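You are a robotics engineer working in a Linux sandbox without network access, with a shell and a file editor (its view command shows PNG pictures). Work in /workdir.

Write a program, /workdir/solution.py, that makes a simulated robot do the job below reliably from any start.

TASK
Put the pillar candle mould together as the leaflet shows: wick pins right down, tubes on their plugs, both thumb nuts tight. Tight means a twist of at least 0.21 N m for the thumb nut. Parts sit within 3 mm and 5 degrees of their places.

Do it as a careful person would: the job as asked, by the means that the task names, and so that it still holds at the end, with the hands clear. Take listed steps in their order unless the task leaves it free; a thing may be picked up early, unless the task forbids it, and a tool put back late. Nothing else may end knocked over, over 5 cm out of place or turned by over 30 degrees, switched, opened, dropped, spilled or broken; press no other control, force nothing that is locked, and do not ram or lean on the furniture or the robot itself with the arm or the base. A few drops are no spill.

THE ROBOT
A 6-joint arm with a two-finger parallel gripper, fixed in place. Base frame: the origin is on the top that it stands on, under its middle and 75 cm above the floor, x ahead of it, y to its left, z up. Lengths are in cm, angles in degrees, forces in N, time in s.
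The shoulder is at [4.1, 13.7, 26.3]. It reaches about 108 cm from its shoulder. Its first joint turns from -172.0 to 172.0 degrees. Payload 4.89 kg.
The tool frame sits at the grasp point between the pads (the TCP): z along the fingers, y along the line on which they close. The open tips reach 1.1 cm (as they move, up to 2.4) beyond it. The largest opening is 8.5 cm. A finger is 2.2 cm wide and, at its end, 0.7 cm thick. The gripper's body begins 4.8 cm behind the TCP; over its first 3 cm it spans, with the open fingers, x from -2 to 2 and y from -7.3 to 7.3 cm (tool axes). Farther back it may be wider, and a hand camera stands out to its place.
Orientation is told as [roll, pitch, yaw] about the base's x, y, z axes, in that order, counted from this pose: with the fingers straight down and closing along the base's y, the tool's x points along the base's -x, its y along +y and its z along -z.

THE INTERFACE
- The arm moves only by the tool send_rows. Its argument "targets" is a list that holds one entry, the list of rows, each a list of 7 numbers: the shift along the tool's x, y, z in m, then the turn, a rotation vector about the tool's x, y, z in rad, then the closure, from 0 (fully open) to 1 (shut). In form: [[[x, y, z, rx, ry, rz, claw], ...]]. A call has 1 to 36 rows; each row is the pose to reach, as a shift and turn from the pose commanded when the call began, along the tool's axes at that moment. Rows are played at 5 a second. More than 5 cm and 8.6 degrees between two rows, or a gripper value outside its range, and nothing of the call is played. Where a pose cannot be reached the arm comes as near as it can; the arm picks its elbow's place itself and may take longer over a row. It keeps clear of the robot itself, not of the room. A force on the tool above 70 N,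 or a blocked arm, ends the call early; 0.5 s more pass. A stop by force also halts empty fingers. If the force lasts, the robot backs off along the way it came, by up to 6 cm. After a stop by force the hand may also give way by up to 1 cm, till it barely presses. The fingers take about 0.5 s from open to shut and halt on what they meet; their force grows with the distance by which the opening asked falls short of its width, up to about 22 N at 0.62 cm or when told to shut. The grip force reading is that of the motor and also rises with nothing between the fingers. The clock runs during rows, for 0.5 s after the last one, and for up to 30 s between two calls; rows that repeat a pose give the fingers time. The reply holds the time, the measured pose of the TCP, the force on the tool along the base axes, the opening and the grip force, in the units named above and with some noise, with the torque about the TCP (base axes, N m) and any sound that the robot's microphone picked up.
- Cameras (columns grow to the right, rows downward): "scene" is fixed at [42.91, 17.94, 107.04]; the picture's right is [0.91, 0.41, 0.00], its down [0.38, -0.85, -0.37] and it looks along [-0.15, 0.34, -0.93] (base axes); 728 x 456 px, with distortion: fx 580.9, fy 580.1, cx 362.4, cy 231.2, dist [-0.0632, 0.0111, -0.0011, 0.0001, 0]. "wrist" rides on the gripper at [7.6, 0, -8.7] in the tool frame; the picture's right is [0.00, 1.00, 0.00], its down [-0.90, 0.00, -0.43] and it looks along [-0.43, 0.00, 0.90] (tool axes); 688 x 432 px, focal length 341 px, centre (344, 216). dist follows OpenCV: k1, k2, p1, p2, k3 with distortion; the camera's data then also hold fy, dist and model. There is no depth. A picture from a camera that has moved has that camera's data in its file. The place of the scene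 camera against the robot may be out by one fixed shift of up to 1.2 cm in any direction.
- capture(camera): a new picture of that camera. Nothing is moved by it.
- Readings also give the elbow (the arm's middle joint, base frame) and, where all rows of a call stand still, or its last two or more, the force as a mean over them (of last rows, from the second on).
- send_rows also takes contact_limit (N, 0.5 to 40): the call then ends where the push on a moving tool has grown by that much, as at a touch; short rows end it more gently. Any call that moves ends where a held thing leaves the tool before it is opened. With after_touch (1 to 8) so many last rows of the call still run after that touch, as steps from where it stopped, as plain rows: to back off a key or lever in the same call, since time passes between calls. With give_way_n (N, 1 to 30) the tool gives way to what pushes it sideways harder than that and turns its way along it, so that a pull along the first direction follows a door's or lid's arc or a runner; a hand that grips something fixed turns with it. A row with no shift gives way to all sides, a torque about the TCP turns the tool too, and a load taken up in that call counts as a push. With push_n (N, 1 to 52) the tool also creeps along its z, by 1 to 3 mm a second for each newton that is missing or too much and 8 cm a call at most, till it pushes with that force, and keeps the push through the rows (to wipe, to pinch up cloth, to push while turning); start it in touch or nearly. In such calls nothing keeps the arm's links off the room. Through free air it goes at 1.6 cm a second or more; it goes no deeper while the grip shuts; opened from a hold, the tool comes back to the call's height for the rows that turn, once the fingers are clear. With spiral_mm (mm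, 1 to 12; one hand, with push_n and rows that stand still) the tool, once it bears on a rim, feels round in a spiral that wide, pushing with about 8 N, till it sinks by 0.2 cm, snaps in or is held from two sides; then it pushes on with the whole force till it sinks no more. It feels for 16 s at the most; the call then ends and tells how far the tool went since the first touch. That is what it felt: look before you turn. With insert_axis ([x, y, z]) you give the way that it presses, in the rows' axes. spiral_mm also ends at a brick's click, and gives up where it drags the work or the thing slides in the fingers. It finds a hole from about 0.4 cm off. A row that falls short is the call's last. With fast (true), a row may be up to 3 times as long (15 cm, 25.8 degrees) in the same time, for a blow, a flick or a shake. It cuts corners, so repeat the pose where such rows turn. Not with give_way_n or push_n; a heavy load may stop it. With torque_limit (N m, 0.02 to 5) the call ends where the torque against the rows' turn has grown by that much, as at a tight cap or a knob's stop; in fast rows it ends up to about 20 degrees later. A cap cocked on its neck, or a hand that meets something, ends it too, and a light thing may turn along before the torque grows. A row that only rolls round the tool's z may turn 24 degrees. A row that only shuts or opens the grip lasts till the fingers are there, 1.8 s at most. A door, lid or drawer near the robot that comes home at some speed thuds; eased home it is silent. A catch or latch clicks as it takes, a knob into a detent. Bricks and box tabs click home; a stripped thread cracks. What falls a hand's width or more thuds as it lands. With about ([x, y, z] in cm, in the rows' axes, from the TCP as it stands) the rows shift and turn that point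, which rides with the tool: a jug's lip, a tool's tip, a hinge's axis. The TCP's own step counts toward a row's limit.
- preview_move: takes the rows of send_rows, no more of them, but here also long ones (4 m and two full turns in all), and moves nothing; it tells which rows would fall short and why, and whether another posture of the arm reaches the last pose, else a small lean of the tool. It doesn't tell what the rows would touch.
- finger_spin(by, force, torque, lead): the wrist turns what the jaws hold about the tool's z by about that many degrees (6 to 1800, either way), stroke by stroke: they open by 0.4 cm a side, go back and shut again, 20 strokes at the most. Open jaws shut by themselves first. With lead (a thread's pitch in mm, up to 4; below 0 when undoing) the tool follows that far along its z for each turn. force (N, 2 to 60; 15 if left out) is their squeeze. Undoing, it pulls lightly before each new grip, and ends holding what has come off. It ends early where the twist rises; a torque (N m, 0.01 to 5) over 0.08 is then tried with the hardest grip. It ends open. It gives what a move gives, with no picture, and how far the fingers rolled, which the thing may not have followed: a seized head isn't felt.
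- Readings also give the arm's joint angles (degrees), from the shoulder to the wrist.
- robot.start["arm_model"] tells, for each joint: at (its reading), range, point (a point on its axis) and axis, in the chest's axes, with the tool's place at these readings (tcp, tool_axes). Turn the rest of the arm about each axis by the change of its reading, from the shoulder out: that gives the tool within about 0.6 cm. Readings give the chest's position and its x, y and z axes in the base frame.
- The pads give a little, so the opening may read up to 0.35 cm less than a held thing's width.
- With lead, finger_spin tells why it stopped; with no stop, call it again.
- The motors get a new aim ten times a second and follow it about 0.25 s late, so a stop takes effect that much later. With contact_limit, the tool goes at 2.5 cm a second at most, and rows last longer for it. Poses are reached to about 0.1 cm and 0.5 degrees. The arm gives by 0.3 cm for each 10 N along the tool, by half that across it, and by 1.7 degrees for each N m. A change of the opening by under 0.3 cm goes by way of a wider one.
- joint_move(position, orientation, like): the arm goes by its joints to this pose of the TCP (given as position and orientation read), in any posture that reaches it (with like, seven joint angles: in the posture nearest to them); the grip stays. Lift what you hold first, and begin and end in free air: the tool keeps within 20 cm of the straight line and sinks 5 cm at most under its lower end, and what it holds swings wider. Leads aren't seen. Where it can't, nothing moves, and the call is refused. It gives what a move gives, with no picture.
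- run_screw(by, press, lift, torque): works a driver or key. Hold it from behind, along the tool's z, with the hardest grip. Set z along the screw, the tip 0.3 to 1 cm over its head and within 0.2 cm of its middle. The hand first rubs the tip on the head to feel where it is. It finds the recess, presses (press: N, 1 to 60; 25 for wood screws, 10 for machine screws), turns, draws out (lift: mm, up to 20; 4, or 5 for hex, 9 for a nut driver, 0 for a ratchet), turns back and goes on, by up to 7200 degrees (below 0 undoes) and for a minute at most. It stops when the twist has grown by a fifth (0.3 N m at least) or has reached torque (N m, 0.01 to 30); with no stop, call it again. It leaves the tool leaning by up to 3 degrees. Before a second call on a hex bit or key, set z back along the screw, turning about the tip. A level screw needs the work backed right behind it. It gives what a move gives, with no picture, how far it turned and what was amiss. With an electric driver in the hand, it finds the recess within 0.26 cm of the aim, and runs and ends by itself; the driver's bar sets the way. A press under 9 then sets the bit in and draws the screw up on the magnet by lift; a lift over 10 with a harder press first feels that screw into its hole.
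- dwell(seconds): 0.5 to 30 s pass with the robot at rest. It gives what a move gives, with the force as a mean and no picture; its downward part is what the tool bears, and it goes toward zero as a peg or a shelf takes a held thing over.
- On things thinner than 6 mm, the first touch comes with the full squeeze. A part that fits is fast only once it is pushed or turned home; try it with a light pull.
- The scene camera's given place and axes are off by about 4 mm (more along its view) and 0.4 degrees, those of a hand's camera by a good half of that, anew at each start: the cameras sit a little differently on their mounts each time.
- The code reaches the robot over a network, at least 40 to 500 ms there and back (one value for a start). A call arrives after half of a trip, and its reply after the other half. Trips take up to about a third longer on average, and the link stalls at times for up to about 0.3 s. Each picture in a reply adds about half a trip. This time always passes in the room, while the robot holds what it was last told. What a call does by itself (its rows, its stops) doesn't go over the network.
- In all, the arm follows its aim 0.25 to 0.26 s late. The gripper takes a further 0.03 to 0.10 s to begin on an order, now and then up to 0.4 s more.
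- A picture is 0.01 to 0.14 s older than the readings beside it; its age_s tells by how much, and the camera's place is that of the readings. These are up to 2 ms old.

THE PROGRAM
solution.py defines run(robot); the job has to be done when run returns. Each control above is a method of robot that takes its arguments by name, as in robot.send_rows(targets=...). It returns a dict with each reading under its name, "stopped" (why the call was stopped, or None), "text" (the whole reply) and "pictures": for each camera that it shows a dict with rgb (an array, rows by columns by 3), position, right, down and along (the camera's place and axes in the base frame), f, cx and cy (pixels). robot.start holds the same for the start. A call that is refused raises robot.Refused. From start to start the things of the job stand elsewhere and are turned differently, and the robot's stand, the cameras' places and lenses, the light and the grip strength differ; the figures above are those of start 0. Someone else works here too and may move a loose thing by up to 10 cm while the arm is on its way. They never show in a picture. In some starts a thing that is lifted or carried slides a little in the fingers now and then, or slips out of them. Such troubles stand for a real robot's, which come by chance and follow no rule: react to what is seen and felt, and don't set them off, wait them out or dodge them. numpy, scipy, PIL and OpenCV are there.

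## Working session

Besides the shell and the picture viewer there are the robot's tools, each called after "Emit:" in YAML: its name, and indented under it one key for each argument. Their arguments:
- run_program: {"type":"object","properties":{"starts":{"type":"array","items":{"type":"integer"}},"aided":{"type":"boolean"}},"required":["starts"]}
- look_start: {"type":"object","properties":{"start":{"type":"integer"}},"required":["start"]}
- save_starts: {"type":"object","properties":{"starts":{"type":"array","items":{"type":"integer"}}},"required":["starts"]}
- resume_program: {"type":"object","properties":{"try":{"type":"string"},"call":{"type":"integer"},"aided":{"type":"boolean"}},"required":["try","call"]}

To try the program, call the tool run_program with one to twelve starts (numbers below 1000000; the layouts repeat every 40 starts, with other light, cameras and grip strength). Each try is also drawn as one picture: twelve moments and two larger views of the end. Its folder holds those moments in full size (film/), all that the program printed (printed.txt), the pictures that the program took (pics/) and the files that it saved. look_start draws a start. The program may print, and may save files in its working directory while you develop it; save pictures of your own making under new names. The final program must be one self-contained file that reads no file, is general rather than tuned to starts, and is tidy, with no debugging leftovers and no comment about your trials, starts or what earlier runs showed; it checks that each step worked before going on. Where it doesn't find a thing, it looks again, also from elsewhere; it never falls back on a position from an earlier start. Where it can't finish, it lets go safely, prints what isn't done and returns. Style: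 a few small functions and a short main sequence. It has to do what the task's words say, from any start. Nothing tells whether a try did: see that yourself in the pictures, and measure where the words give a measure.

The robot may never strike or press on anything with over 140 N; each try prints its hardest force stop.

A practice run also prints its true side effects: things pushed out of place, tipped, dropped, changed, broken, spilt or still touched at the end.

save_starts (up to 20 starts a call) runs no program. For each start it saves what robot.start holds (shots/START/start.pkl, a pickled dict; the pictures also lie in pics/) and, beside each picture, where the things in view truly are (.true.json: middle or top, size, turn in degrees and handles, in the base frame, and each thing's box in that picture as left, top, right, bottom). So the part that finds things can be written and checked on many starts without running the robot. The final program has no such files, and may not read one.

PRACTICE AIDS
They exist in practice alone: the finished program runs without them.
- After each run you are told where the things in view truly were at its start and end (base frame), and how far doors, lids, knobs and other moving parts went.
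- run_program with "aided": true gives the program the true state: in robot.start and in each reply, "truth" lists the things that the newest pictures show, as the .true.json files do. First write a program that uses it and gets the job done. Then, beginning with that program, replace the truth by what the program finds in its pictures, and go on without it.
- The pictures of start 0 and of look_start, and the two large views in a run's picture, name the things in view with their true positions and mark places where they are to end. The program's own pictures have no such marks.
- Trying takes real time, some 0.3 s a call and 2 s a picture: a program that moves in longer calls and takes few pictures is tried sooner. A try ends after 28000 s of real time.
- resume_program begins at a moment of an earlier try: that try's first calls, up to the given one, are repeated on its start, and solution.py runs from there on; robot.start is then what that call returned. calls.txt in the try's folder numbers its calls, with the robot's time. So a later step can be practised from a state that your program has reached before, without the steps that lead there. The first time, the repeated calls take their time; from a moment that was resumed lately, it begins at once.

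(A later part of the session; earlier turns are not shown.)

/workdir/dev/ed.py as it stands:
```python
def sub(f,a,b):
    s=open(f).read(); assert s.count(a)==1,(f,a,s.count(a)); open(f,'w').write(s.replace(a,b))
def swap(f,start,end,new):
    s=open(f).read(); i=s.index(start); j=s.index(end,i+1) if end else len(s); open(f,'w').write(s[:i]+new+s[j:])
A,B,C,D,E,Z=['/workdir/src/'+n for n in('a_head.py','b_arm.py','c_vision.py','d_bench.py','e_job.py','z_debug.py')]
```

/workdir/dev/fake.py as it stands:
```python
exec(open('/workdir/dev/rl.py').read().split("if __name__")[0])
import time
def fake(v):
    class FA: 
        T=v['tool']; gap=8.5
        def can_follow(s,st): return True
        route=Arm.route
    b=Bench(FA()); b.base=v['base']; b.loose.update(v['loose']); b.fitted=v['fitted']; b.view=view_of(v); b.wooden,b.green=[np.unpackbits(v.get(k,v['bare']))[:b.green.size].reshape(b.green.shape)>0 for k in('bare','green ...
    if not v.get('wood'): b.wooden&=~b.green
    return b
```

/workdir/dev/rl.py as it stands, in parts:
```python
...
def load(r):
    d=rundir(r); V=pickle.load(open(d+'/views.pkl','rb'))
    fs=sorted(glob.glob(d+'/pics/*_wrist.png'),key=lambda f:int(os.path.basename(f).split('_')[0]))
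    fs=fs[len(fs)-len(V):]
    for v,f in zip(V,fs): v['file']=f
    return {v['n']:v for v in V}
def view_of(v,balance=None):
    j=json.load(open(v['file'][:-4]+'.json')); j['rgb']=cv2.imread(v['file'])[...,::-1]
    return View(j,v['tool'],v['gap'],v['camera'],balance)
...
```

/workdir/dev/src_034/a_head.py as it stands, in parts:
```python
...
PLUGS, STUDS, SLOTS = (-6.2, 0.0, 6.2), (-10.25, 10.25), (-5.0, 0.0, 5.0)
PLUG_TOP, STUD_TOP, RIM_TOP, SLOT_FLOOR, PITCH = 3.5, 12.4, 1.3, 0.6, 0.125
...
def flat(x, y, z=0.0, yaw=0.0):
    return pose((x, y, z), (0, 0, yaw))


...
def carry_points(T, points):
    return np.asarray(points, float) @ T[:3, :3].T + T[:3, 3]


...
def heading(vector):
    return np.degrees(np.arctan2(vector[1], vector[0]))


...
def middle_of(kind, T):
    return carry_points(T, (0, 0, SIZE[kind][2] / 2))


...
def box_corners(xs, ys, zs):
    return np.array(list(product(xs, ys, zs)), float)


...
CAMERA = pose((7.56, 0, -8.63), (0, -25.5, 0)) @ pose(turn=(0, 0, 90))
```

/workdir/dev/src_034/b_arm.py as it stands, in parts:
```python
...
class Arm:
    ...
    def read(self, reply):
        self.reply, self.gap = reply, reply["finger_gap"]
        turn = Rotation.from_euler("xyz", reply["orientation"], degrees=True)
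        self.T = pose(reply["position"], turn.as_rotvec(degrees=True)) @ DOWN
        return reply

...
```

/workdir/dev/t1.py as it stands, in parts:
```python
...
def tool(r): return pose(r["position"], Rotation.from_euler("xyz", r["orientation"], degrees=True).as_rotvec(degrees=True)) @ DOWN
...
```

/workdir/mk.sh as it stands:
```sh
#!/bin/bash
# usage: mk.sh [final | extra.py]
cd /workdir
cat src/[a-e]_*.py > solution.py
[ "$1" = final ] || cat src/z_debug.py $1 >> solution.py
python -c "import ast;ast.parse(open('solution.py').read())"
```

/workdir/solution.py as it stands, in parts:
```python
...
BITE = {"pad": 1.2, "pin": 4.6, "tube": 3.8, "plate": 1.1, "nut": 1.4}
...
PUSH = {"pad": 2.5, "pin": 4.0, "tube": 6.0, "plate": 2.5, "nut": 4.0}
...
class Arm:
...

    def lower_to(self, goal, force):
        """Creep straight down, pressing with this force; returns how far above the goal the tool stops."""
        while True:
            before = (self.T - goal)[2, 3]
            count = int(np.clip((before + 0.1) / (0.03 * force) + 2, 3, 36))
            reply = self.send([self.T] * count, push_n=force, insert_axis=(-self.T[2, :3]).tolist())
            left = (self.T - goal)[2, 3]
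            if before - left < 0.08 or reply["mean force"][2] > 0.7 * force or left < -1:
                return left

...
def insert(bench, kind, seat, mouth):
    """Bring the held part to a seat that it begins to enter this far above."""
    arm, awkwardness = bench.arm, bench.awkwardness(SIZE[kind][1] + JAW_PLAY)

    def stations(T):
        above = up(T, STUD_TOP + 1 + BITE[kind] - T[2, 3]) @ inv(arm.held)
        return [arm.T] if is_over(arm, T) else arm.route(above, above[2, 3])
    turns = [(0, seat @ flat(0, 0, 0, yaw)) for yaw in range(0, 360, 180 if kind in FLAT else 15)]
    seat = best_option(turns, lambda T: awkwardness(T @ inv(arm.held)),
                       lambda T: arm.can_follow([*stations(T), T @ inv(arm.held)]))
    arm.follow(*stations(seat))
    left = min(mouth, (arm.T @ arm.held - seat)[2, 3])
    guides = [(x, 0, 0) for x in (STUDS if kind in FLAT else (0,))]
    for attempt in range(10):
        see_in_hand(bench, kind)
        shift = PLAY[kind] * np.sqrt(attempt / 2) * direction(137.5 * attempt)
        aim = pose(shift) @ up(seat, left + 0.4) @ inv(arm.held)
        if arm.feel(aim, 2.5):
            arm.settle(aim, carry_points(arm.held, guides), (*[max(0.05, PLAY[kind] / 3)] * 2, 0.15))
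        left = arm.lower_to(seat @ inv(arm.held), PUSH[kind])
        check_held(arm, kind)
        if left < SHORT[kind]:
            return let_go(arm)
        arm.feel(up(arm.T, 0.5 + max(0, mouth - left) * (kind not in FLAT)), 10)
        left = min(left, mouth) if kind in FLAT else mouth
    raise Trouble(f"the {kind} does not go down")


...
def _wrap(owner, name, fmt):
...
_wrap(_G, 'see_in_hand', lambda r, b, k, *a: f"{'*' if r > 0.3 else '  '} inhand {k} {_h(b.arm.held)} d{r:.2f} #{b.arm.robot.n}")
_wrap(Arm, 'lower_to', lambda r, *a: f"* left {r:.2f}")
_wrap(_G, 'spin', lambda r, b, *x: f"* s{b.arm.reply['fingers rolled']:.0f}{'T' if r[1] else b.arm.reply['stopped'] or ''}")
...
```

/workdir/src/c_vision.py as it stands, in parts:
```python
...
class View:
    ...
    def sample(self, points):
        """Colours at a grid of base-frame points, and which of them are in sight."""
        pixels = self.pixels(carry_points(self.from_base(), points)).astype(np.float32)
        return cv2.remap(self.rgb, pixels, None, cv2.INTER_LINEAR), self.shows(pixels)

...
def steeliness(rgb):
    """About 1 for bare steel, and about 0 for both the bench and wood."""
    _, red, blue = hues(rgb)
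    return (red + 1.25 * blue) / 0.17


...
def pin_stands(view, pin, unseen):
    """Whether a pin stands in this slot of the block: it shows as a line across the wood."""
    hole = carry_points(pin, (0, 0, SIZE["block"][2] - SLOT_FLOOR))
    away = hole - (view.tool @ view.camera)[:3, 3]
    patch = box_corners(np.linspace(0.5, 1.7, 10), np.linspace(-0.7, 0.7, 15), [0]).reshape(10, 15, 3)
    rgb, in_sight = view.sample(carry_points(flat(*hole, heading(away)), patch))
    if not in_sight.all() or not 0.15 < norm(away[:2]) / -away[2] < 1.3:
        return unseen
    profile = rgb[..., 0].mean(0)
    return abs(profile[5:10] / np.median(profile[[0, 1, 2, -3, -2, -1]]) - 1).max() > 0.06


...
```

```bash
cd /workdir && grep -v "TRUE\|can_follow\|taken" runs/035_start61/log.txt | head -90 | cut -c1-220; python dev/rl.py 035_start61 4 0.55 $(grep "look<" runs/035_start61/log.txt | head -12 | awk '{print substr($1,2)}')
```

```text
  #3 follow<travel<aim_at 309.6 [40.9, 77.18, 12.93] [-0.3, 25.3, -20.1] F [-0.5, -0.1, 0.5] Tq [0.0, -0.01, -0.02] gap 0.0 mF[0.08, 0.29, -0.7]
   saw block(37.56 76.81 0.00 y172.6 t0.0) tube(30.59 66.80 0.00 y-0.0 t0.0) pin(40.32 77.45 0.20 y0.0 t90.0)
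  #6 follow<travel<aim_at 312.5 [37.67, 76.31, 13.12] [0.1, 24.8, -20.0] F [0.1, -1.1, 0.8] Tq [-0.02, 0.04, 0.0] gap 0.0 mF[0.05, 0.4, -0.54]
   saw block(37.60 76.86 0.00 y172.9 t0.0) tube(30.62 66.84 0.00 y-0.0 t0.0) nut(18.62 66.98 0.00 y-0.0 t0.0)
  #9 follow<travel<aim_at 318.6 [-7.84, 36.66, 22.45] [-15.3, 14.8, -21.9] F [-0.2, -0.1, 0.2] Tq [0.01, -0.03, 0.04] gap 0.0 mF[-0.25, 0.04, -0.03]
   saw plate(-14.74 36.21 0.71 y133.5 t15.7) nut(5.92 55.63 0.00 y0.0 t0.0)
  #12 follow<travel<aim_at 326.0 [40.75, 74.15, 23.26] [0.0, 14.9, -20.1] F [1.0, -0.6, 0.5] Tq [0.01, 0.04, 0.0] gap 0.0 mF[0.22, 0.19, 0.0]
   saw block(37.58 76.84 0.00 y172.7 t0.0) tube(30.62 66.85 0.00 y-0.0 t0.0) pin(43.37 77.65 0.20 y0.0 t90.0)
  #15 follow<travel<aim_at 328.9 [40.63, 76.77, 13.13] [-0.2, 25.1, -20.1] F [0.1, 0.5, -0.6] Tq [0.0, 0.02, -0.01] gap 0.0 mF[0.05, 0.37, -0.75]
   saw block(37.56 76.83 0.00 y172.6 t0.0) tube(30.58 66.84 0.00 y-0.0 t0.0) pin(42.52 76.19 0.60 y172.6 t0.0) pin(40.25 77.46 0.20 y0.0 t90.0)
   grasp pin (42.52 76.19 0.60 y172.6 t0.0) held [ 0.    0.   -8.81][ 0. -0.  0.] room 6.7 clear 4.39 wrist 18.3
  #18 follow<locate<fetch 333.0 [42.36, 76.2, 16.84] [0.3, 0.2, -22.5] F [-0.6, 0.0, 0.4] Tq [0.01, -0.02, -0.01] gap 0.0 mF[0.15, -0.28, 0.06]
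   saw block(37.56 76.85 0.00 y172.7 t0.0) tube(30.58 66.85 0.00 y-0.0 t0.0) tube(43.82 57.79 -0.00 y0.0 t0.0) pin(44.22 77.43 0.20 y0.0 t90.0)
  #21 follow<travel<aim_at 337.4 [37.5, 76.51, 13.11] [0.0, 24.9, -20.0] F [-1.0, -0.6, -0.5] Tq [0.01, -0.01, -0.01] gap 0.0 mF[0.17, 0.3, -0.28]
   saw block(37.58 76.88 0.00 y172.8 t0.0) tube(30.61 66.88 0.00 y-0.0 t0.0) nut(18.60 67.01 0.00 y-0.0 t0.0)
  #24 follow<travel<aim_at 340.3 [41.54, 76.37, 13.35] [0.0, 24.9, -20.0] F [0.2, 0.3, 0.0] Tq [0.0, -0.02, -0.01] gap 0.0 mF[0.11, 0.4, -0.3]
   saw block(37.58 76.84 0.00 y172.7 t0.0) tube(30.61 66.85 0.00 y-0.0 t0.0) pin(42.13 77.47 0.20 y0.0 t90.0)
  #27 follow<travel<aim_at 343.1 [39.55, 76.25, 13.18] [0.0, 24.9, -20.0] F [-0.3, -0.1, -0.3] Tq [0.01, -0.02, -0.01] gap 0.0 mF[-0.11, 0.05, -0.35]
   saw block(37.60 76.85 0.00 y172.7 t0.0) tube(30.62 66.85 0.00 y-0.0 t0.0) nut(18.60 66.98 0.00 y-0.0 t0.0) pin(42.56 76.22 0.60 y172.7 t0.0) pin(39.18 77.56 0.20 y0.0 t90.0)
   grasp pin (42.56 76.22 0.60 y172.7 t0.0) held [ 0.    0.   -8.81][ 0. -0.  0.] room 6.7 clear 4.39 wrist 18.4
  #30 follow<locate<fetch 347.0 [42.56, 76.35, 16.86] [-0.2, 0.2, -22.0] F [-0.1, 0.3, -0.3] Tq [0.01, -0.03, -0.01] gap 0.0 mF[0.32, -0.04, 0.09]
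   saw block(37.55 76.86 0.00 y172.7 t0.0) tube(30.57 66.89 0.00 y-0.0 t0.0) tube(43.79 57.83 -0.00 y0.0 t0.0) pin(37.55 76.86 0.60 y172.7 t0.0)
!! TROUBLE in locate the pin was never where it had been seen
  #32 set_gap<let_go<recover 349.3 [42.57, 76.35, 16.82] [-0.2, 0.2, -22.0] F [-0.4, -0.3, -0.7] Tq [-0.01, -0.01, -0.02] gap 1.21 mF[0.0, 0.03, 0.05]
  #33 follow<let_go<recover 350.7 [42.6, 76.36, 16.98] [-0.2, 0.2, -22.0] F [0.6, -0.1, 0.2] Tq [0.01, 0.0, 0.04] gap 1.21 mF[0.11, 0.0, -0.29]
  #35 follow<travel<aim_at 353.6 [41.55, 76.66, 23.04] [-0.1, 14.9, -20.1] F [0.4, 0.3, 0.8] Tq [-0.01, 0.05, -0.01] gap 8.48 mF[-0.17, 0.14, 0.27]
   saw block(37.61 76.84 0.00 y172.7 t0.0) tube(30.63 66.87 0.00 y-0.0 t0.0) tube(43.86 57.79 -0.00 y0.0 t0.0) pin(37.61 76.84 0.60 y172.7 t0.0)
  #38 follow<travel<aim_at 358.6 [18.91, 51.36, 19.44] [0.2, 15.2, -5.1] F [0.0, 0.2, -0.6] Tq [0.02, -0.01, 0.0] gap 8.48 mF[-0.09, -0.14, -0.11]
   insp base [ 0.03  0.01 -0.  ][ 0.   -0.    0.02] m0.99
   grasp pin (37.61 76.84 0.60 y172.7 t0.0) held [-0.    0.   -8.81][ 0. -0.  0.] room 8.1 clear 4.39 wrist 17.0
  #41 follow<locate<fetch 362.8 [37.57, 76.78, 16.86] [0.0, -0.2, -7.2] F [-0.1, -0.3, 1.2] Tq [-0.01, 0.0, 0.02] gap 8.48 mF[0.35, -0.01, 0.01]
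   saw block(37.56 76.85 0.00 y172.7 t0.0) tube(30.61 66.85 0.00 y-0.0 t0.0) tube(43.85 57.78 -0.00 y0.0 t0.0) pin(37.56 76.85 0.60 y172.7 t0.0)
   grasp pin (37.56 76.85 0.60 y172.7 t0.0) held [ 0.    0.   -8.81][ 0. -0.  0.] room 8.1 clear 4.39 wrist 17.0
  #44 follow<pick<fetch 365.3 [37.43, 76.79, 15.07] [0.1, -0.2, -7.2] F [0.4, -0.7, 0.1] Tq [-0.04, 0.0, -0.02] gap 1.63 mF[-0.14, 0.18, -0.02]
  #45 feel<pick<fetch 368.7 [37.6, 76.9, 9.58] [-0.2, 0.2, -7.2] F [0.3, 0.3, 0.3] Tq [0.0, 0.03, 0.0] gap 1.63
  #46 settle<pick<fetch 369.7 [37.59, 76.9, 9.5] [-0.2, 0.2, -7.2] F [0.2, -0.6, 0.6] Tq [0.01, 0.02, 0.05] gap 1.63
  #47 shut_on<pick<fetch 372.1 [37.59, 76.91, 9.49] [-0.2, 0.2, -7.2] F [-0.1, 0.6, -0.5] Tq [-0.01, -0.02, -0.05] gap 0.0 mF[0.08, 0.03, -0.18]
!! TROUBLE in pick the pin is not in the fingers
  #48 set_gap<let_go<recover 373.7 [37.59, 76.91, 9.49] [-0.2, 0.2, -7.2] F [0.0, 0.0, -0.1] Tq [-0.02, 0.01, 0.01] gap 1.21 mF[-0.04, 0.2, -0.11]
  #49 follow<let_go<recover 375.3 [37.7, 76.84, 17.0] [-0.2, 0.2, -7.2] F [0.8, -1.0, -0.3] Tq [0.01, 0.0, -0.02] gap 1.21 mF[-0.19, -0.27, 0.58]
  #51 follow<travel<aim_at 378.3 [36.43, 76.84, 23.05] [0.1, 15.0, -0.1] F [1.1, 0.4, 0.8] Tq [0.04, 0.0, 0.02] gap 8.53 mF[0.15, -0.26, 0.39]
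   saw block(37.57 76.85 0.00 y172.6 t0.0) tube(30.60 66.86 0.00 y-0.0 t0.0) tube(43.84 57.80 -0.00 y0.0 t0.0) tube(20.94 86.20 0.00 y-0.0 t0.0) nut(18.58 66.98 0.00 y-0.0 t0.0) pin(37.57 76.85 0.60 y172.6 t0.0)
  #54 follow<travel<aim_at 382.9 [18.81, 51.18, 19.6] [-0.1, 15.1, -5.2] F [0.4, -0.8, 0.6] Tq [0.01, -0.02, 0.0] gap 8.53 mF[-0.24, 0.06, 0.19]
   insp base [-0.03  0.01 -0.  ][ 0.   -0.    0.05] m0.99
   grasp pin (37.57 76.85 0.60 y172.6 t0.0) held [ 0.    0.   -8.81][ 0. -0.  0.] room 8.1 clear 4.39 wrist 17.0
  #57 follow<locate<fetch 387.1 [37.6, 76.85, 16.9] [0.0, 0.0, -7.1] F [-0.2, 0.0, -1.3] Tq [-0.01, 0.0, 0.01] gap 8.53 mF[-0.31, 0.07, 0.17]
   saw block(37.56 76.84 0.00 y172.8 t0.0) tube(30.61 66.84 0.00 y-0.0 t0.0) tube(43.86 57.78 -0.00 y0.0 t0.0)
  #60 follow<travel<aim_at 391.1 [36.66, 77.66, 13.21] [0.2, 24.7, -0.3] F [0.4, -0.5, -0.4] Tq [0.02, -0.02, -0.01] gap 8.53 mF[0.02, 0.2, -0.3]
   saw block(37.63 76.82 0.00 y172.7 t0.0) tube(30.65 66.82 0.00 y-0.0 t0.0) pin(37.63 76.82 0.60 y172.7 t0.0)
   grasp pin (37.63 76.82 0.60 y172.7 t0.0) held [-0.    0.   -8.81][ 0. -0.  0.] room 8.1 clear 4.39 wrist 17.0
  #63 follow<locate<fetch 395.1 [37.57, 76.88, 16.85] [0.0, 0.2, 8.0] F [-0.8, -0.2, -0.2] Tq [0.04, 0.03, 0.01] gap 8.53 mF[-0.08, -0.1, -0.14]
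   saw block(37.56 76.82 0.00 y172.7 t0.0) tube(30.62 66.83 0.00 y-0.0 t0.0) tube(43.87 57.76 -0.00 y0.0 t0.0) pin(37.56 76.82 0.60 y172.7 t0.0)
   grasp pin (37.56 76.82 0.60 y172.7 t0.0) held [-0.    0.   -8.81][ 0. -0.  0.] room 8.2 clear 4.39 wrist 17.0
  #66 follow<pick<fetch 397.5 [37.58, 76.7, 14.98] [0.0, 0.2, 7.5] F [-0.4, 0.0, 0.1] Tq [-0.01, 0.03, -0.02] gap 1.6 mF[0.17, 0.29, -0.05]
  #67 feel<pick<fetch 400.7 [37.57, 76.8, 9.61] [0.1, -0.2, 8.0] F [-0.6, -0.4, -0.1] Tq [-0.01, -0.02, 0.02] gap 1.6
  #68 settle<pick<fetch 401.7 [37.58, 76.78, 9.4] [0.1, -0.2, 8.0] F [-0.4, -0.8, 0.0] Tq [0.04, 0.03, -0.01] gap 1.6
  #69 shut_on<pick<fetch 403.3 [37.58, 76.78, 9.4] [0.1, -0.2, 8.0] F [0.2, -0.4, 0.6] Tq [-0.03, 0.0, -0.02] gap 0.0 mF[0.02, 0.04, -0.05]
!! TROUBLE in pick the pin is not in the fingers
  #70 set_gap<let_go<recover 404.9 [37.58, 76.78, 9.4] [0.1, -0.2, 8.0] F [-0.4, 0.1, 0.2] Tq [-0.02, 0.0, 0.0] gap 1.23 mF[0.06, 0.01, 0.1]
  #71 follow<let_go<recover 406.4 [37.57, 76.8, 17.06] [0.1, -0.2, 7.9] F [-0.6, 0.7, 0.0] Tq [0.03, 0.01, 0.02] gap 1.23 mF[0.0, -0.15, 0.42]
  #73 follow<travel<aim_at 409.3 [36.37, 76.94, 23.01] [-0.2, 14.9, 0.1] F [-0.4, 0.0, -0.6] Tq [0.02, 0.01, -0.02] gap 8.52 mF[-0.22, -0.15, 0.24]
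   saw block(37.59 76.85 0.00 y172.6 t0.0) tube(30.62 66.86 0.00 y-0.0 t0.0) tube(43.86 57.78 -0.00 y0.0 t0.0) tube(20.96 86.19 0.00 y-0.0 t0.0) nut(18.61 66.98 0.00 y-0.0 t0.0)
  #76 follow<travel<aim_at 413.9 [19.03, 51.21, 19.48] [0.0, 14.8, -5.1] F [-0.2, -1.2, -0.2] Tq [0.01, 0.01, 0.0] gap 8.52 mF[-0.15, -0.21, 0.02]
   insp base [ 0.02  0.   -0.  ][ 0.   -0.   -0.04] m0.98
  #79 follow<travel<aim_at 416.1 [14.19, 54.7, 23.21] [-0.2, 15.1, -0.3] F [0.1, 0.0, 0.3] Tq [0.0, 0.01, -0.03] gap 8.52 mF[-0.37, 0.17, 0.17]
   saw tube(30.68 66.97 0.00 y-0.0 t0.0) nut(18.60 67.05 0.00 y-0.0 t0.0) nut(5.80 55.55 0.00 y0.0 t0.0)
  #82 follow<travel<aim_at 421.5 [47.57, 52.82, 23.07] [-0.1, 15.3, 0.2] F [-0.4, 0.0, -1.1] Tq [0.02, 0.0, 0.0] gap 8.52 mF[0.13, 0.12, 0.15]
   saw block(37.56 76.94 0.00 y172.7 t0.0) tube(43.82 57.84 -0.00 y0.0 t0.0) pin(43.18 79.70 0.20 y0.0 t90.0)
  #85 follow<travel<aim_at 426.1 [40.56, 78.66, 13.12] [0.4, 24.9, -19.7] F [-0.6, -0.3, 0.4] Tq [0.0, 0.01, -0.03] gap 8.52 mF[0.09, 0.39, -0.88]
   saw block(37.58 76.80 0.00 y172.8 t0.0) tube(30.60 66.83 0.00 y-0.0 t0.0) nut(18.60 66.94 0.00 y-0.0 t0.0)
  #88 follow<travel<aim_at 430.4 [23.3, 77.2, 22.35] [15.5, 15.1, 21.7] F [-0.2, 0.3, -0.7] Tq [0.0, -0.01, 0.01] gap 8.52 mF[0.18, -0.25, -0.16]
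   saw block(37.62 76.83 0.00 y172.6 t0.0) tube(30.63 66.86 0.00 y-0.0 t0.0) tube(21.00 86.19 0.00 y-0.0 t0.0) nut(18.58 66.94 0.00 y-0.0 t0.0) pin(32.66 77.47 0.60 y172.6 t0.0) pin(45.85 77.88 0.20 y0.0 t90.0)
   grasp pin (32.66 77.47 0.60 y172.6 t0.0) held [-0.    0.   -8.81][ 0. -0.  0.] room 9.3 clear 4.39 wrist 16.4
  #91 follow<locate<fetch 434.1 [32.61, 77.38, 17.12] [-0.1, -0.3, 22.8] F [-0.8, 0.3, 0.5] Tq [0.01, 0.0, -0.01] gap 8.52 mF[0.03, 0.13, -0.17]
   saw block(37.61 76.86 0.00 y172.7 t0.0) tube(30.63 66.85 0.00 y-0.0 t0.0) tube(20.95 86.21 0.00 y-0.0 t0.0) pin(32.65 77.50 0.60 y172.7 t0.0) pin(45.45 77.83 0.20 y0.0 t90.0)
   grasp pin (32.65 77.50 0.60 y172.7 t0.0) held [-0.    0.   -8.81][ 0. -0.  0.] room 9.3 clear 4.39 wrist 16.4
  #94 follow<pick<fetch 436.5 [32.8, 77.6, 15.03] [-0.1, 0.3, 22.8] F [1.1, -0.3, -0.5] Tq [0.02, -0.02, 0.01] gap 1.65 mF[0.39, -0.19, -0.42]
  #95 feel<pick<fetch 439.7 [32.66, 77.56, 9.53] [-0.1, -0.2, 22.3] F [0.4, 0.6, -0.4] Tq [-0.01, -0.01, 0.0] gap 1.6
  #96 shut_on<pick<fetch 442.1 [32.65, 77.56, 9.53] [-0.1, -0.2, 22.3] F [-0.2, 0.3, 0.4] Tq [0.03, 0.04, 0.05] gap 0.0 mF[0.21, -0.1, -0.16]
!! TROUBLE in pick the pin is not in the fingers
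  #97 set_gap<let_go<recover 443.7 [32.65, 77.56, 9.52] [-0.1, -0.2, 22.3] F [0.8, -0.3, 0.2] Tq [0.02, 0.0, 0.0] gap 1.18 mF[-0.02, 0.0, 0.25]
  #98 follow<let_go<recover 445.3 [32.67, 77.53, 17.01] [-0.1, -0.2, 22.3] F [0.2, 0.2, -1.1] Tq [0.0, -0.01, -0.02] gap 1.18 mF[0.06, -0.25, 1.02]
  #100 follow<travel<aim_at 448.2 [31.61, 77.03, 23.18] [0.2, 15.2, 20.1] F [0.2, 0.0, -0.2] Tq [0.0, 0.0, 0.01] gap 8.52 mF[-0.57, -0.21, 0.59]
   saw block(37.60 76.85 0.00 y172.6 t0.0) tube(30.61 66.86 0.00 y-0.0 t0.0) tube(20.94 86.19 0.00 y-0.0 t0.0) tube(43.84 57.80 -0.00 y0.0 t0.0) nut(18.56 66.97 0.00 y-0.0 t0.0) pin(32.64 77.49 0.60 y172.6 t0.0)
  #103 follow<travel<aim_at 452.9 [18.79, 51.21, 19.11] [0.0, 14.7, -4.8] F [0.6, -0.1, -0.4] Tq [0.03, 0.0, 0.0] gap 8.52 mF[0.35, -0.27, -0.06]
   insp base [-0.  0.  0.][ 0.   -0.    0.02] m0.99
   grasp pin (32.64 77.49 0.60 y172.6 t0.0) held [-0.    0.   -8.81][ 0. -0.  0.] room 9.3 clear 4.39 wrist 16.4
  #106 follow<locate<fetch 457.1 [32.79, 77.49, 17.23] [-0.1, 0.2, -7.6] F [0.1, 0.9, 0.2] Tq [-0.05, 0.01, 0.0] gap 8.52 mF[-0.28, 0.4, 0.01]
   saw block(37.61 76.83 0.00 y172.7 t0.0) tube(30.63 66.83 0.00 y-0.0 t0.0) pin(32.65 77.47 0.60 y172.7 t0.0) pin(45.79 77.37 0.20 y0.0 t90.0)
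   grasp pin (32.65 77.47 0.60 y172.7 t0.0) held [ 0.    0.   -8.81][ 0. -0.  0.] room 9.3 clear 4.39 wrist 16.4
```

View /workdir/v.png

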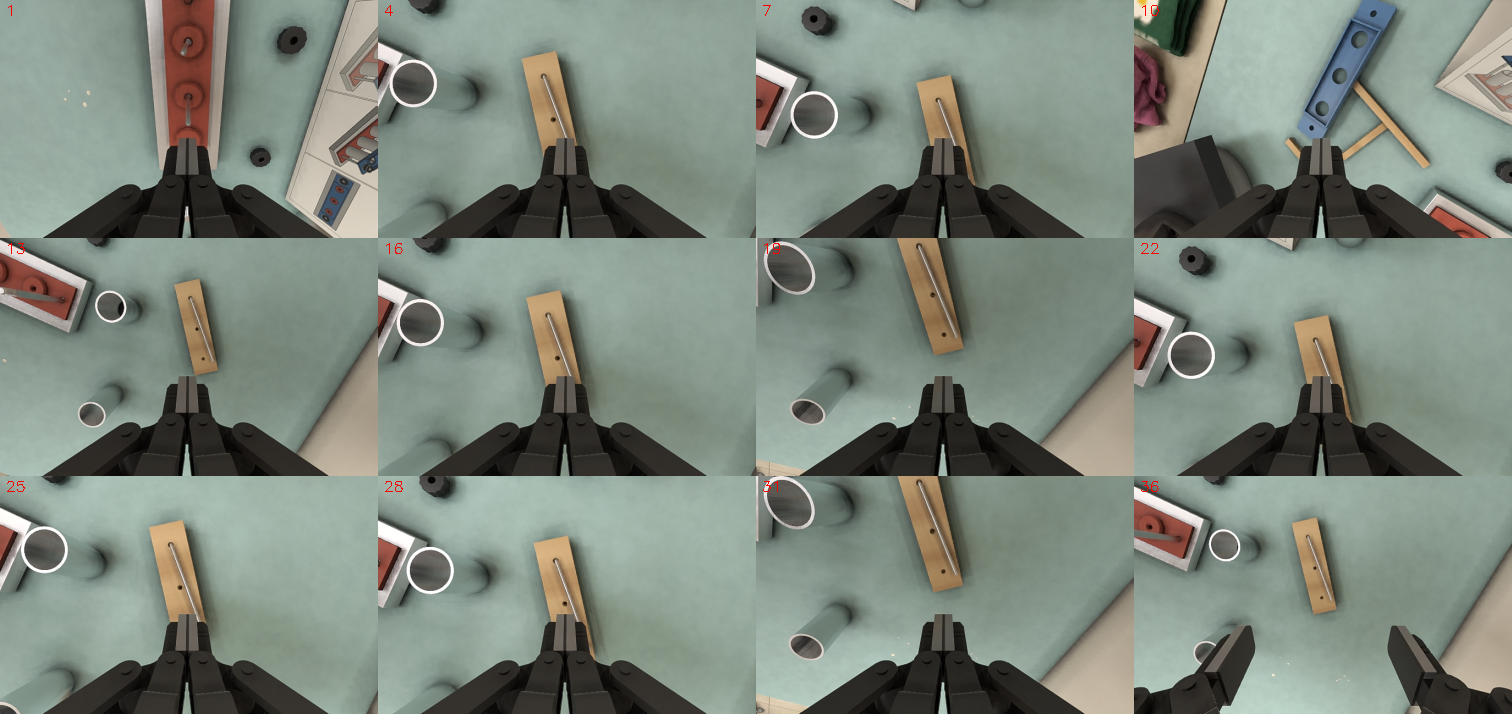

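```bash
cd /workdir && cat > dev/t23.py <<'E'
exec(open('/workdir/dev/fake.py').read())
out=[]
for d in sorted(glob.glob('runs/029_*')+glob.glob('runs/03[2-5]_*')+glob.glob('runs/028_*')):
    r=os.path.basename(d)
    try: V=load(r)
    except Exception as e: continue
    ns=sorted(V)
    for n,m in zip(ns,ns[1:]):
        v=V[n]; b=V[m]['loose']['block']
        if not b or v['loose']['block'] and np.allclose(b[0],v['loose']['block'][0]) or not np.allclose(v['camera'],V[m]['camera']) or np.allclose(v['camera'],CAMERA): continue
        view=view_of(v)
        for x in SLOTS:
            pin=b[0]@flat(x,0,SLOT_FLOOR)
            true=any(t['name']=='pin' and norm(t['centre']-middle_of('pin',pin))<1 for t in v['truth'])
            hole=carry_points(pin,(0,0,2.0)); away=hole-(view.tool@view.camera)[:3,3]
            patch=box_corners(np.linspace(-1,2,31),np.linspace(-1,1,21),[0]).reshape(31,21,3)
            rgb,s=view.sample(carry_points(flat(*hole,heading(away)),patch))
            out.append((r,n,x,true,pin_stands(view,pin,None),rgb,s,norm(away[:2])/-away[2],norm(away)))
pickle.dump(out,open('dev/slots.pkl','wb'))
E
time python dev/t23.py; cat > dev/t24.py <<'E'
exec(open('/workdir/dev/fake.py').read())
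out=[o for o in pickle.load(open('dev/slots.pkl','rb')) if o[6][5:16,5:16].all()]
from collections import Counter
print(Counter((o[3],o[4]) for o in out))
def dark(o):
    g=o[5].mean(2); return g[10:13,9:12].mean()/np.median(g[3:18,[3,4,5,15,16,17]])
for t in (0,1):
    print(t,np.percentile([dark(o) for o in out if o[3]==t],[0,1,2,5,10,25,50,75,90,95,98,99,100]))
rows=[]
for t in (0,1):
    s=sorted([o for o in out if o[3]==t],key=dark,reverse=not t)
    for sel in (s[:20],s[20:40],s[40::len(s)//22][:20]):
        rows.append(np.hstack([np.pad(o[5],((1,1),(1,1),(0,0))) for o in sel]))
    print([(o[0],o[1],o[2],round(o[7],2),round(o[8]),round(dark(o),2)) for o in s[:20]])
cv2.imwrite('v.png',cv2.resize(np.clip(np.vstack(rows)[...,::-1],0,255).astype('uint8'),None,fx=3.3,fy=3.3,interpolation=cv2.INTER_NEAREST))
E
python dev/t24.py | sed 's/np.float[0-9]*//g'
```

```text
Counter({(False, np.False_): 471, (True, np.True_): 412, (False, None): 147, (True, None): 50, (False, np.True_): 36})
0 [0.19 0.24 0.27 0.29 0.31 0.36 0.45 0.56 0.66 0.74 0.97 1.01 1.23]
1 [0.28 0.4  0.44 0.5  0.54 0.59 0.64 0.7  0.77 0.79 0.83 0.86 1.18]
[('035_start61', 101, 5.0, (0.2), 31, (1.23)), ('034_start61', 110, 5.0, (0.2), 31, (1.21)), ('034_start61', 94, 5.0, (0.2), 31, (1.1)), ('032_start33', 127, 0.0, (1.4), 34, (1.08)), ('035_start61', 64, 5.0, (0.13), 23, (1.04)), ('034_start61', 100, 5.0, (0.33), 24, (1.03)), ('034_start61', 266, 0.0, (0.05), 31, (1.02)), ('035_start61', 42, 5.0, (0.11), 23, (1.01)), ('035_start61', 74, 5.0, (0.05), 31, (1.01)), ('035_start61', 92, 5.0, (0.33), 24, (0.99)), ('035_start61', 52, 5.0, (0.04), 31, (0.98)), ('034_start61', 116, 5.0, (0.1), 23, (0.98)), ('035_start61', 117, 5.0, (0.2), 31, (0.98)), ('035_start61', 58, 5.0, (0.11), 23, (0.97)), ('035_start61',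 89, 5.0, (0.47), 33, (0.94)), ('035_start61', 107, 5.0, (0.32), 24, (0.93)), ('035_start61', 174, 5.0, (0.5), 43, (0.91)), ('035_start61', 159, 5.0, (0.2), 31, (0.88)), ('034_start61', 234, 0.0, (0.37), 33, (0.84)), ('035_start61', 150, 5.0, (0.33), 24, (0.83))]
[('034_start40', 74, 5.0, (0.33), 25, (0.28)), ('034_start46', 76, 0.0, (0.39), 23, (0.29)), ('034_start74', 52, 0.0, (0.51), 26, (0.38)), ('034_start40', 49, 5.0, (0.54), 26, (0.38)), ('032_start33', 47, 0.0, (0.38), 24, (0.39)), ('032_start23', 80, 0.0, (0.34), 24, (0.4)), ('032_start28', 56, 5.0, (0.52), 26, (0.4)), ('029_start22', 79, -5.0, (0.53), 26, (0.41)), ('029_start22', 52, -5.0, (0.73), 28, (0.43)), ('032_start23', 54, 0.0, (0.3), 24, (0.44)), ('029_start10', 48, 5.0, (0.74), 29, (0.45)), ('034_start79', 125, -5.0, (0.34), 25, (0.45)), ('034_start46', 17, 0.0, (0.35), 39, (0.46)), ('034_start46', 76, -5.0, (0.58), 25, (0.46)), ('029_start8', 77, -5.0, (0.63), 27, (0.47)), ('029_start22', 17, -5.0, (0.52), 42, (0.47)), ('028_start20', 86, 5.0, (0.32), 24, (0.48)), ('034_start47', 51, -5.0, (0.73), 29, (0.48)), ('033_start7', 49, -5.0, (0.74), 29, (0.48)), ('034_start7', 53, -5.0, (0.75), 29, (0.48))]
real	0m8.577s
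user	0m7.952s
sys	0m0.507s
```

View /workdir/v.png

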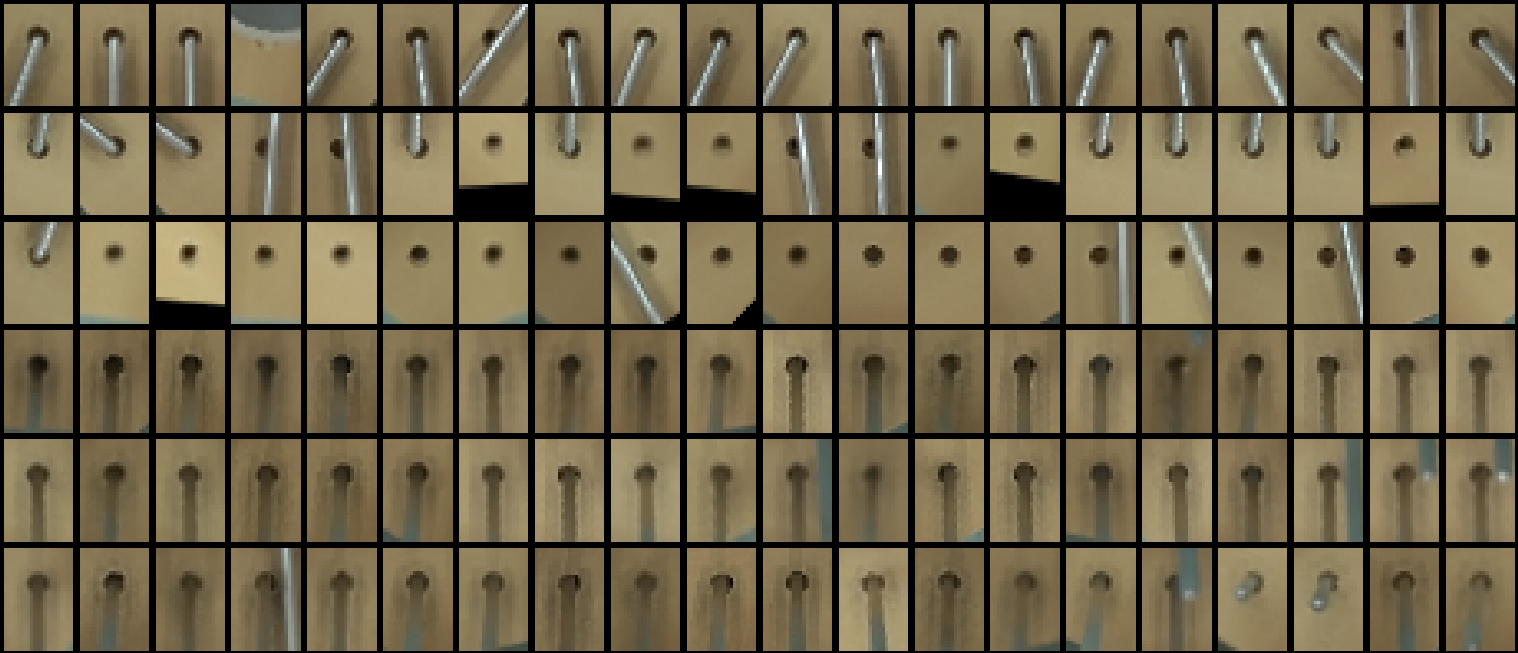

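```bash
cd /workdir && cat > dev/t24.py <<'E'
exec(open('/workdir/dev/fake.py').read())
out=[o for o in pickle.load(open('dev/slots.pkl','rb')) if o[4] is not None]
from collections import Counter
def feat(o):
    p=o[5][15:28,3:18].mean(0); q=p[5:10]/np.median(p[[0,1,2,-3,-2,-1]],axis=0)
    q2=p[5:10]/np.minimum(p[:4].mean(0),p[-4:].mean(0))
    return q[:,0].min(), q[:,2].max(), q2[:,0].min(), steeliness(o[5][15:22,8:13]).mean(), np.median(o[5][15:28,8:13,0].min(1)/np.minimum(o[5][15:28,3:7,0].mean(1),o[5][15:28,14:18,0].mean(1)))
for t,sel in (('true',[o for o in out if o[3]]),('fp',[o for o in out if not o[3] and o[4]]),('tn',[o for o in out if not o[3] and not o[4]])):
    print(t,len(sel)); print(np.percentile([feat(o) for o in sel],[0,1,2,5,10,25,50,75,90,95,98,99,100],axis=0).T)
print(Counter(o[0] for o in out if not o[3] and o[4]))
for f in (lambda f:f[0]<0.94, lambda f:f[2]<0.95, lambda f:f[2]<0.95 and f[1]<1.2,lambda f:f[4]<0.93, lambda f:f[4]<0.93 and f[1]<1.2):
    print(Counter((o[3],bool(f(feat(o)))) for o in out))
E
python dev/t24.py
```

```text
true 412
[[ 0.56  0.62  0.63  0.66  0.68  0.72  0.77  0.8   0.83  0.85  0.86  0.88  0.91]
 [ 0.76  0.81  0.83  0.86  0.89  0.95  1.    1.05  1.09  1.11  1.16  1.19  1.22]
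 [ 0.6   0.64  0.64  0.67  0.7   0.74  0.8   0.83  0.86  0.88  0.9   0.92  0.97]
 [-0.4  -0.32 -0.28 -0.23 -0.18 -0.1  -0.01  0.09  0.16  0.2   0.27  0.32  0.51]
 [ 0.58  0.63  0.65  0.68  0.7   0.74  0.8   0.83  0.87  0.89  0.9   0.93  1.01]]
fp 36
[[ 0.75  0.75  0.76  0.77  0.79  0.82  0.89  0.93  0.94  0.96  0.99  1.02  1.05]
 [ 0.77  0.78  0.78  0.78  0.88  0.95  1.01  1.64  2.33  2.54  2.75  2.82  2.9 ]
 [ 0.76  0.77  0.78  0.8   0.82  0.86  0.95  1.    1.06  1.08  1.14  1.16  1.18]
 [-0.16 -0.15 -0.13 -0.12 -0.1  -0.02  0.09  0.48  0.79  0.88  0.9   0.91  0.92]
 [ 0.74  0.75  0.75  0.78  0.8   0.84  0.93  1.02  1.08  1.11  1.15  1.17  1.19]]
tn 471
[[ 0.95  0.97  0.99  0.99  0.99  1.    1.    1.    1.    1.01  1.01  1.02  1.03]
 [ 0.94  0.99  1.    1.    1.    1.01  1.01  1.02  1.03  1.03  1.04  1.04  1.3 ]
 [ 0.97  0.99  1.    1.    1.    1.    1.01  1.02  1.02  1.03  1.04  1.07  1.12]
 [-0.31 -0.27 -0.24 -0.21 -0.17 -0.1  -0.03  0.03  0.09  0.12  0.17  0.26  0.73]
 [ 0.89  0.99  0.99  1.    1.    1.    1.01  1.02  1.02  1.03  1.04  1.07  1.12]]
Counter({'035_start61': 21, '034_start61': 11, '028_start7': 4})
Counter({(False, False): 474, (True, True): 412, (False, True): 33})
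Counter({(False, False): 491, (True, True): 411, (False, True): 16, (True, False): 1})
Counter({(False, False): 494, (True, True): 407, (False, True): 13, (True, False): 5})
Counter({(False, False): 488, (True, True): 409, (False, True): 19, (True, False): 3})
Counter({(False, False): 492, (True, True): 405, (False, True): 15, (True, False): 7})
```

```bash
cd /workdir && python - <<'E'
exec(open('dev/ed.py').read())
sub(C,'it shows as a line across the wood."""','it shows as a darker line across the wood."""')
sub(C,'''    profile = rgb[..., 0].mean(0)
    return abs(profile[5:10] / np.median(profile[[0, 1, 2, -3, -2, -1]]) - 1).max() > 0.06''','''    red, _, blue = rgb.mean(0).T
    return red[5:10].min() < 0.95 * min(red[:4].max(), red[-4:].max()) and blue[5:10].max() < 1.4 * np.median(blue)''')
E
python dev/t23.py; python - <<'E'
import pickle
from collections import Counter
print(Counter((o[3],o[4]) for o in pickle.load(open('/workdir/dev/slots.pkl','rb'))))
E
python dev/state.py 034_start61 168 "bench.fitted = STEPS[:3]; arm.claw = 0.0
fit_part(bench, *STEPS[3])" && ./mk.sh dev/x_state.py
```

```text
Counter({(False, np.False_): 485, (True, np.True_): 412, (False, None): 351, (True, None): 62, (False, np.True_): 22})
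```

Emit:
resume_program:
  try: "034_start61"
  call: 168
  aided: true

```text
start 61: the program ran to its end; ended at 428 s after 61 calls; force stops 0; side effects: none; picture: runs/036_start61/film.png
truly, at the start (base frame, cm): red sealing pad middle [2.3, 36.2, 1.9], turned 115.0 degrees; blue pouring plate middle [-14.9, 36.0, 1.3], turned -46.0 degrees; wick pin middle [42.6, 76.2, 6.1], turned 83.0 degrees; mould tube middle [43.8, 57.8, 3.8], turned 115.0 degrees; wick pin middle [37.6, 76.8, 6.1], turned 83.0 degrees; mould tube middle [30.6, 66.9, 3.8], turned 64.0 degrees; wick pin middle [32.7, 77.5, 6.1], turned 83.0 degrees; mould tube middle [21.0, 86.2, 3.8], turned -53.0 degrees; thumb nut middle [5.8, 55.5, 0.9], turned -8.0 degrees; thumb nut middle [18.6, 67.0, 0.9], turned 144.0 degrees; mould base middle [19.0, 51.2, 6.2], turned 45.0 degrees
truly, at the end (base frame, cm): red sealing pad middle [18.9, 51.2, 2.9], turned 45.0 degrees; blue pouring plate middle [-14.9, 36.1, 1.3], turned -47.0 degrees; wick pin middle [18.8, 51.1, 6.1], turned 75.0 degrees; mould tube middle [43.8, 57.8, 3.8], turned 115.0 degrees; mould tube middle [30.6, 66.9, 3.8], turned 64.0 degrees; wick pin middle [23.2, 55.5, 6.1], turned -165.0 degrees; mould tube middle [21.0, 86.2, 3.8], turned -53.0 degrees; thumb nut middle [5.8, 55.5, 0.9], turned -8.0 degrees; thumb nut middle [18.6, 67.0, 0.9], turned 144.0 degrees; mould base middle [19.0, 51.2, 6.2], turned 45.0 degrees; leaflet middle [-0.7, 70.7, 13.3], turned 44.0 degrees; pin block middle [37.6, 76.9, 1.3], turned 83.0 degrees; plate rest middle [-1.9, 34.2, 0.6], turned 25.0 degrees; ivory pillar candle middle [16.1, 96.4, 3.4], turned 45.0 degrees
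```

```bash
cd /workdir && python - <<'E'
exec(open('dev/ed.py').read())
sub(B,'def lower_to(self, goal, force):','def lower_to(self, goal, force, beyond=1.0):')
sub(B,'or left < -1:','or left < -beyond:')
sub(E,'left = arm.lower_to(seat @ inv(arm.held), PUSH[kind])','left = arm.lower_to(seat @ inv(arm.held), PUSH[kind], beyond=BITE[kind])')
sub(Z,"_wrap(Arm, 'lower_to', lambda r, *a:","_wrap(Arm, 'lower_to', lambda r, *a, **k:")
E
./mk.sh final; python - <<'E'
import ast,re
s=open('/workdir/solution.py').read(); t=ast.parse(s)
names=set()
for n in ast.walk(t):
    if isinstance(n,(ast.FunctionDef,ast.ClassDef)): names.add(n.name)
    if isinstance(n,ast.Name) and isinstance(n.ctx,ast.Store): names.add(n.id)
    if isinstance(n,ast.alias): names.add(n.asname or n.name)
    if isinstance(n,ast.arg): names.add(n.arg)
print([n for n in names if len(re.findall(r'\b'+n+r'\b',s))<2])
L=s.split('\n'); print(len(L),max(map(len,L)),sum(len(l)>110 for l in L))
print(sorted([(n.end_lineno-n.lineno+1,n.name) for n in ast.walk(t) if isinstance(n,ast.FunctionDef)])[::-1][:10])
E
./mk.sh
```

```text
[]
1424 120 20
[(30, 'lay_down'), (26, 'outline'), (26, 'insert'), (25, 'clearance'), (22, 'fit_edges'), (21, 'grips'), (20, 'triangulate_pin'), (20, 'pick'), (20, 'choose_grasp'), (19, 'lying')]
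```

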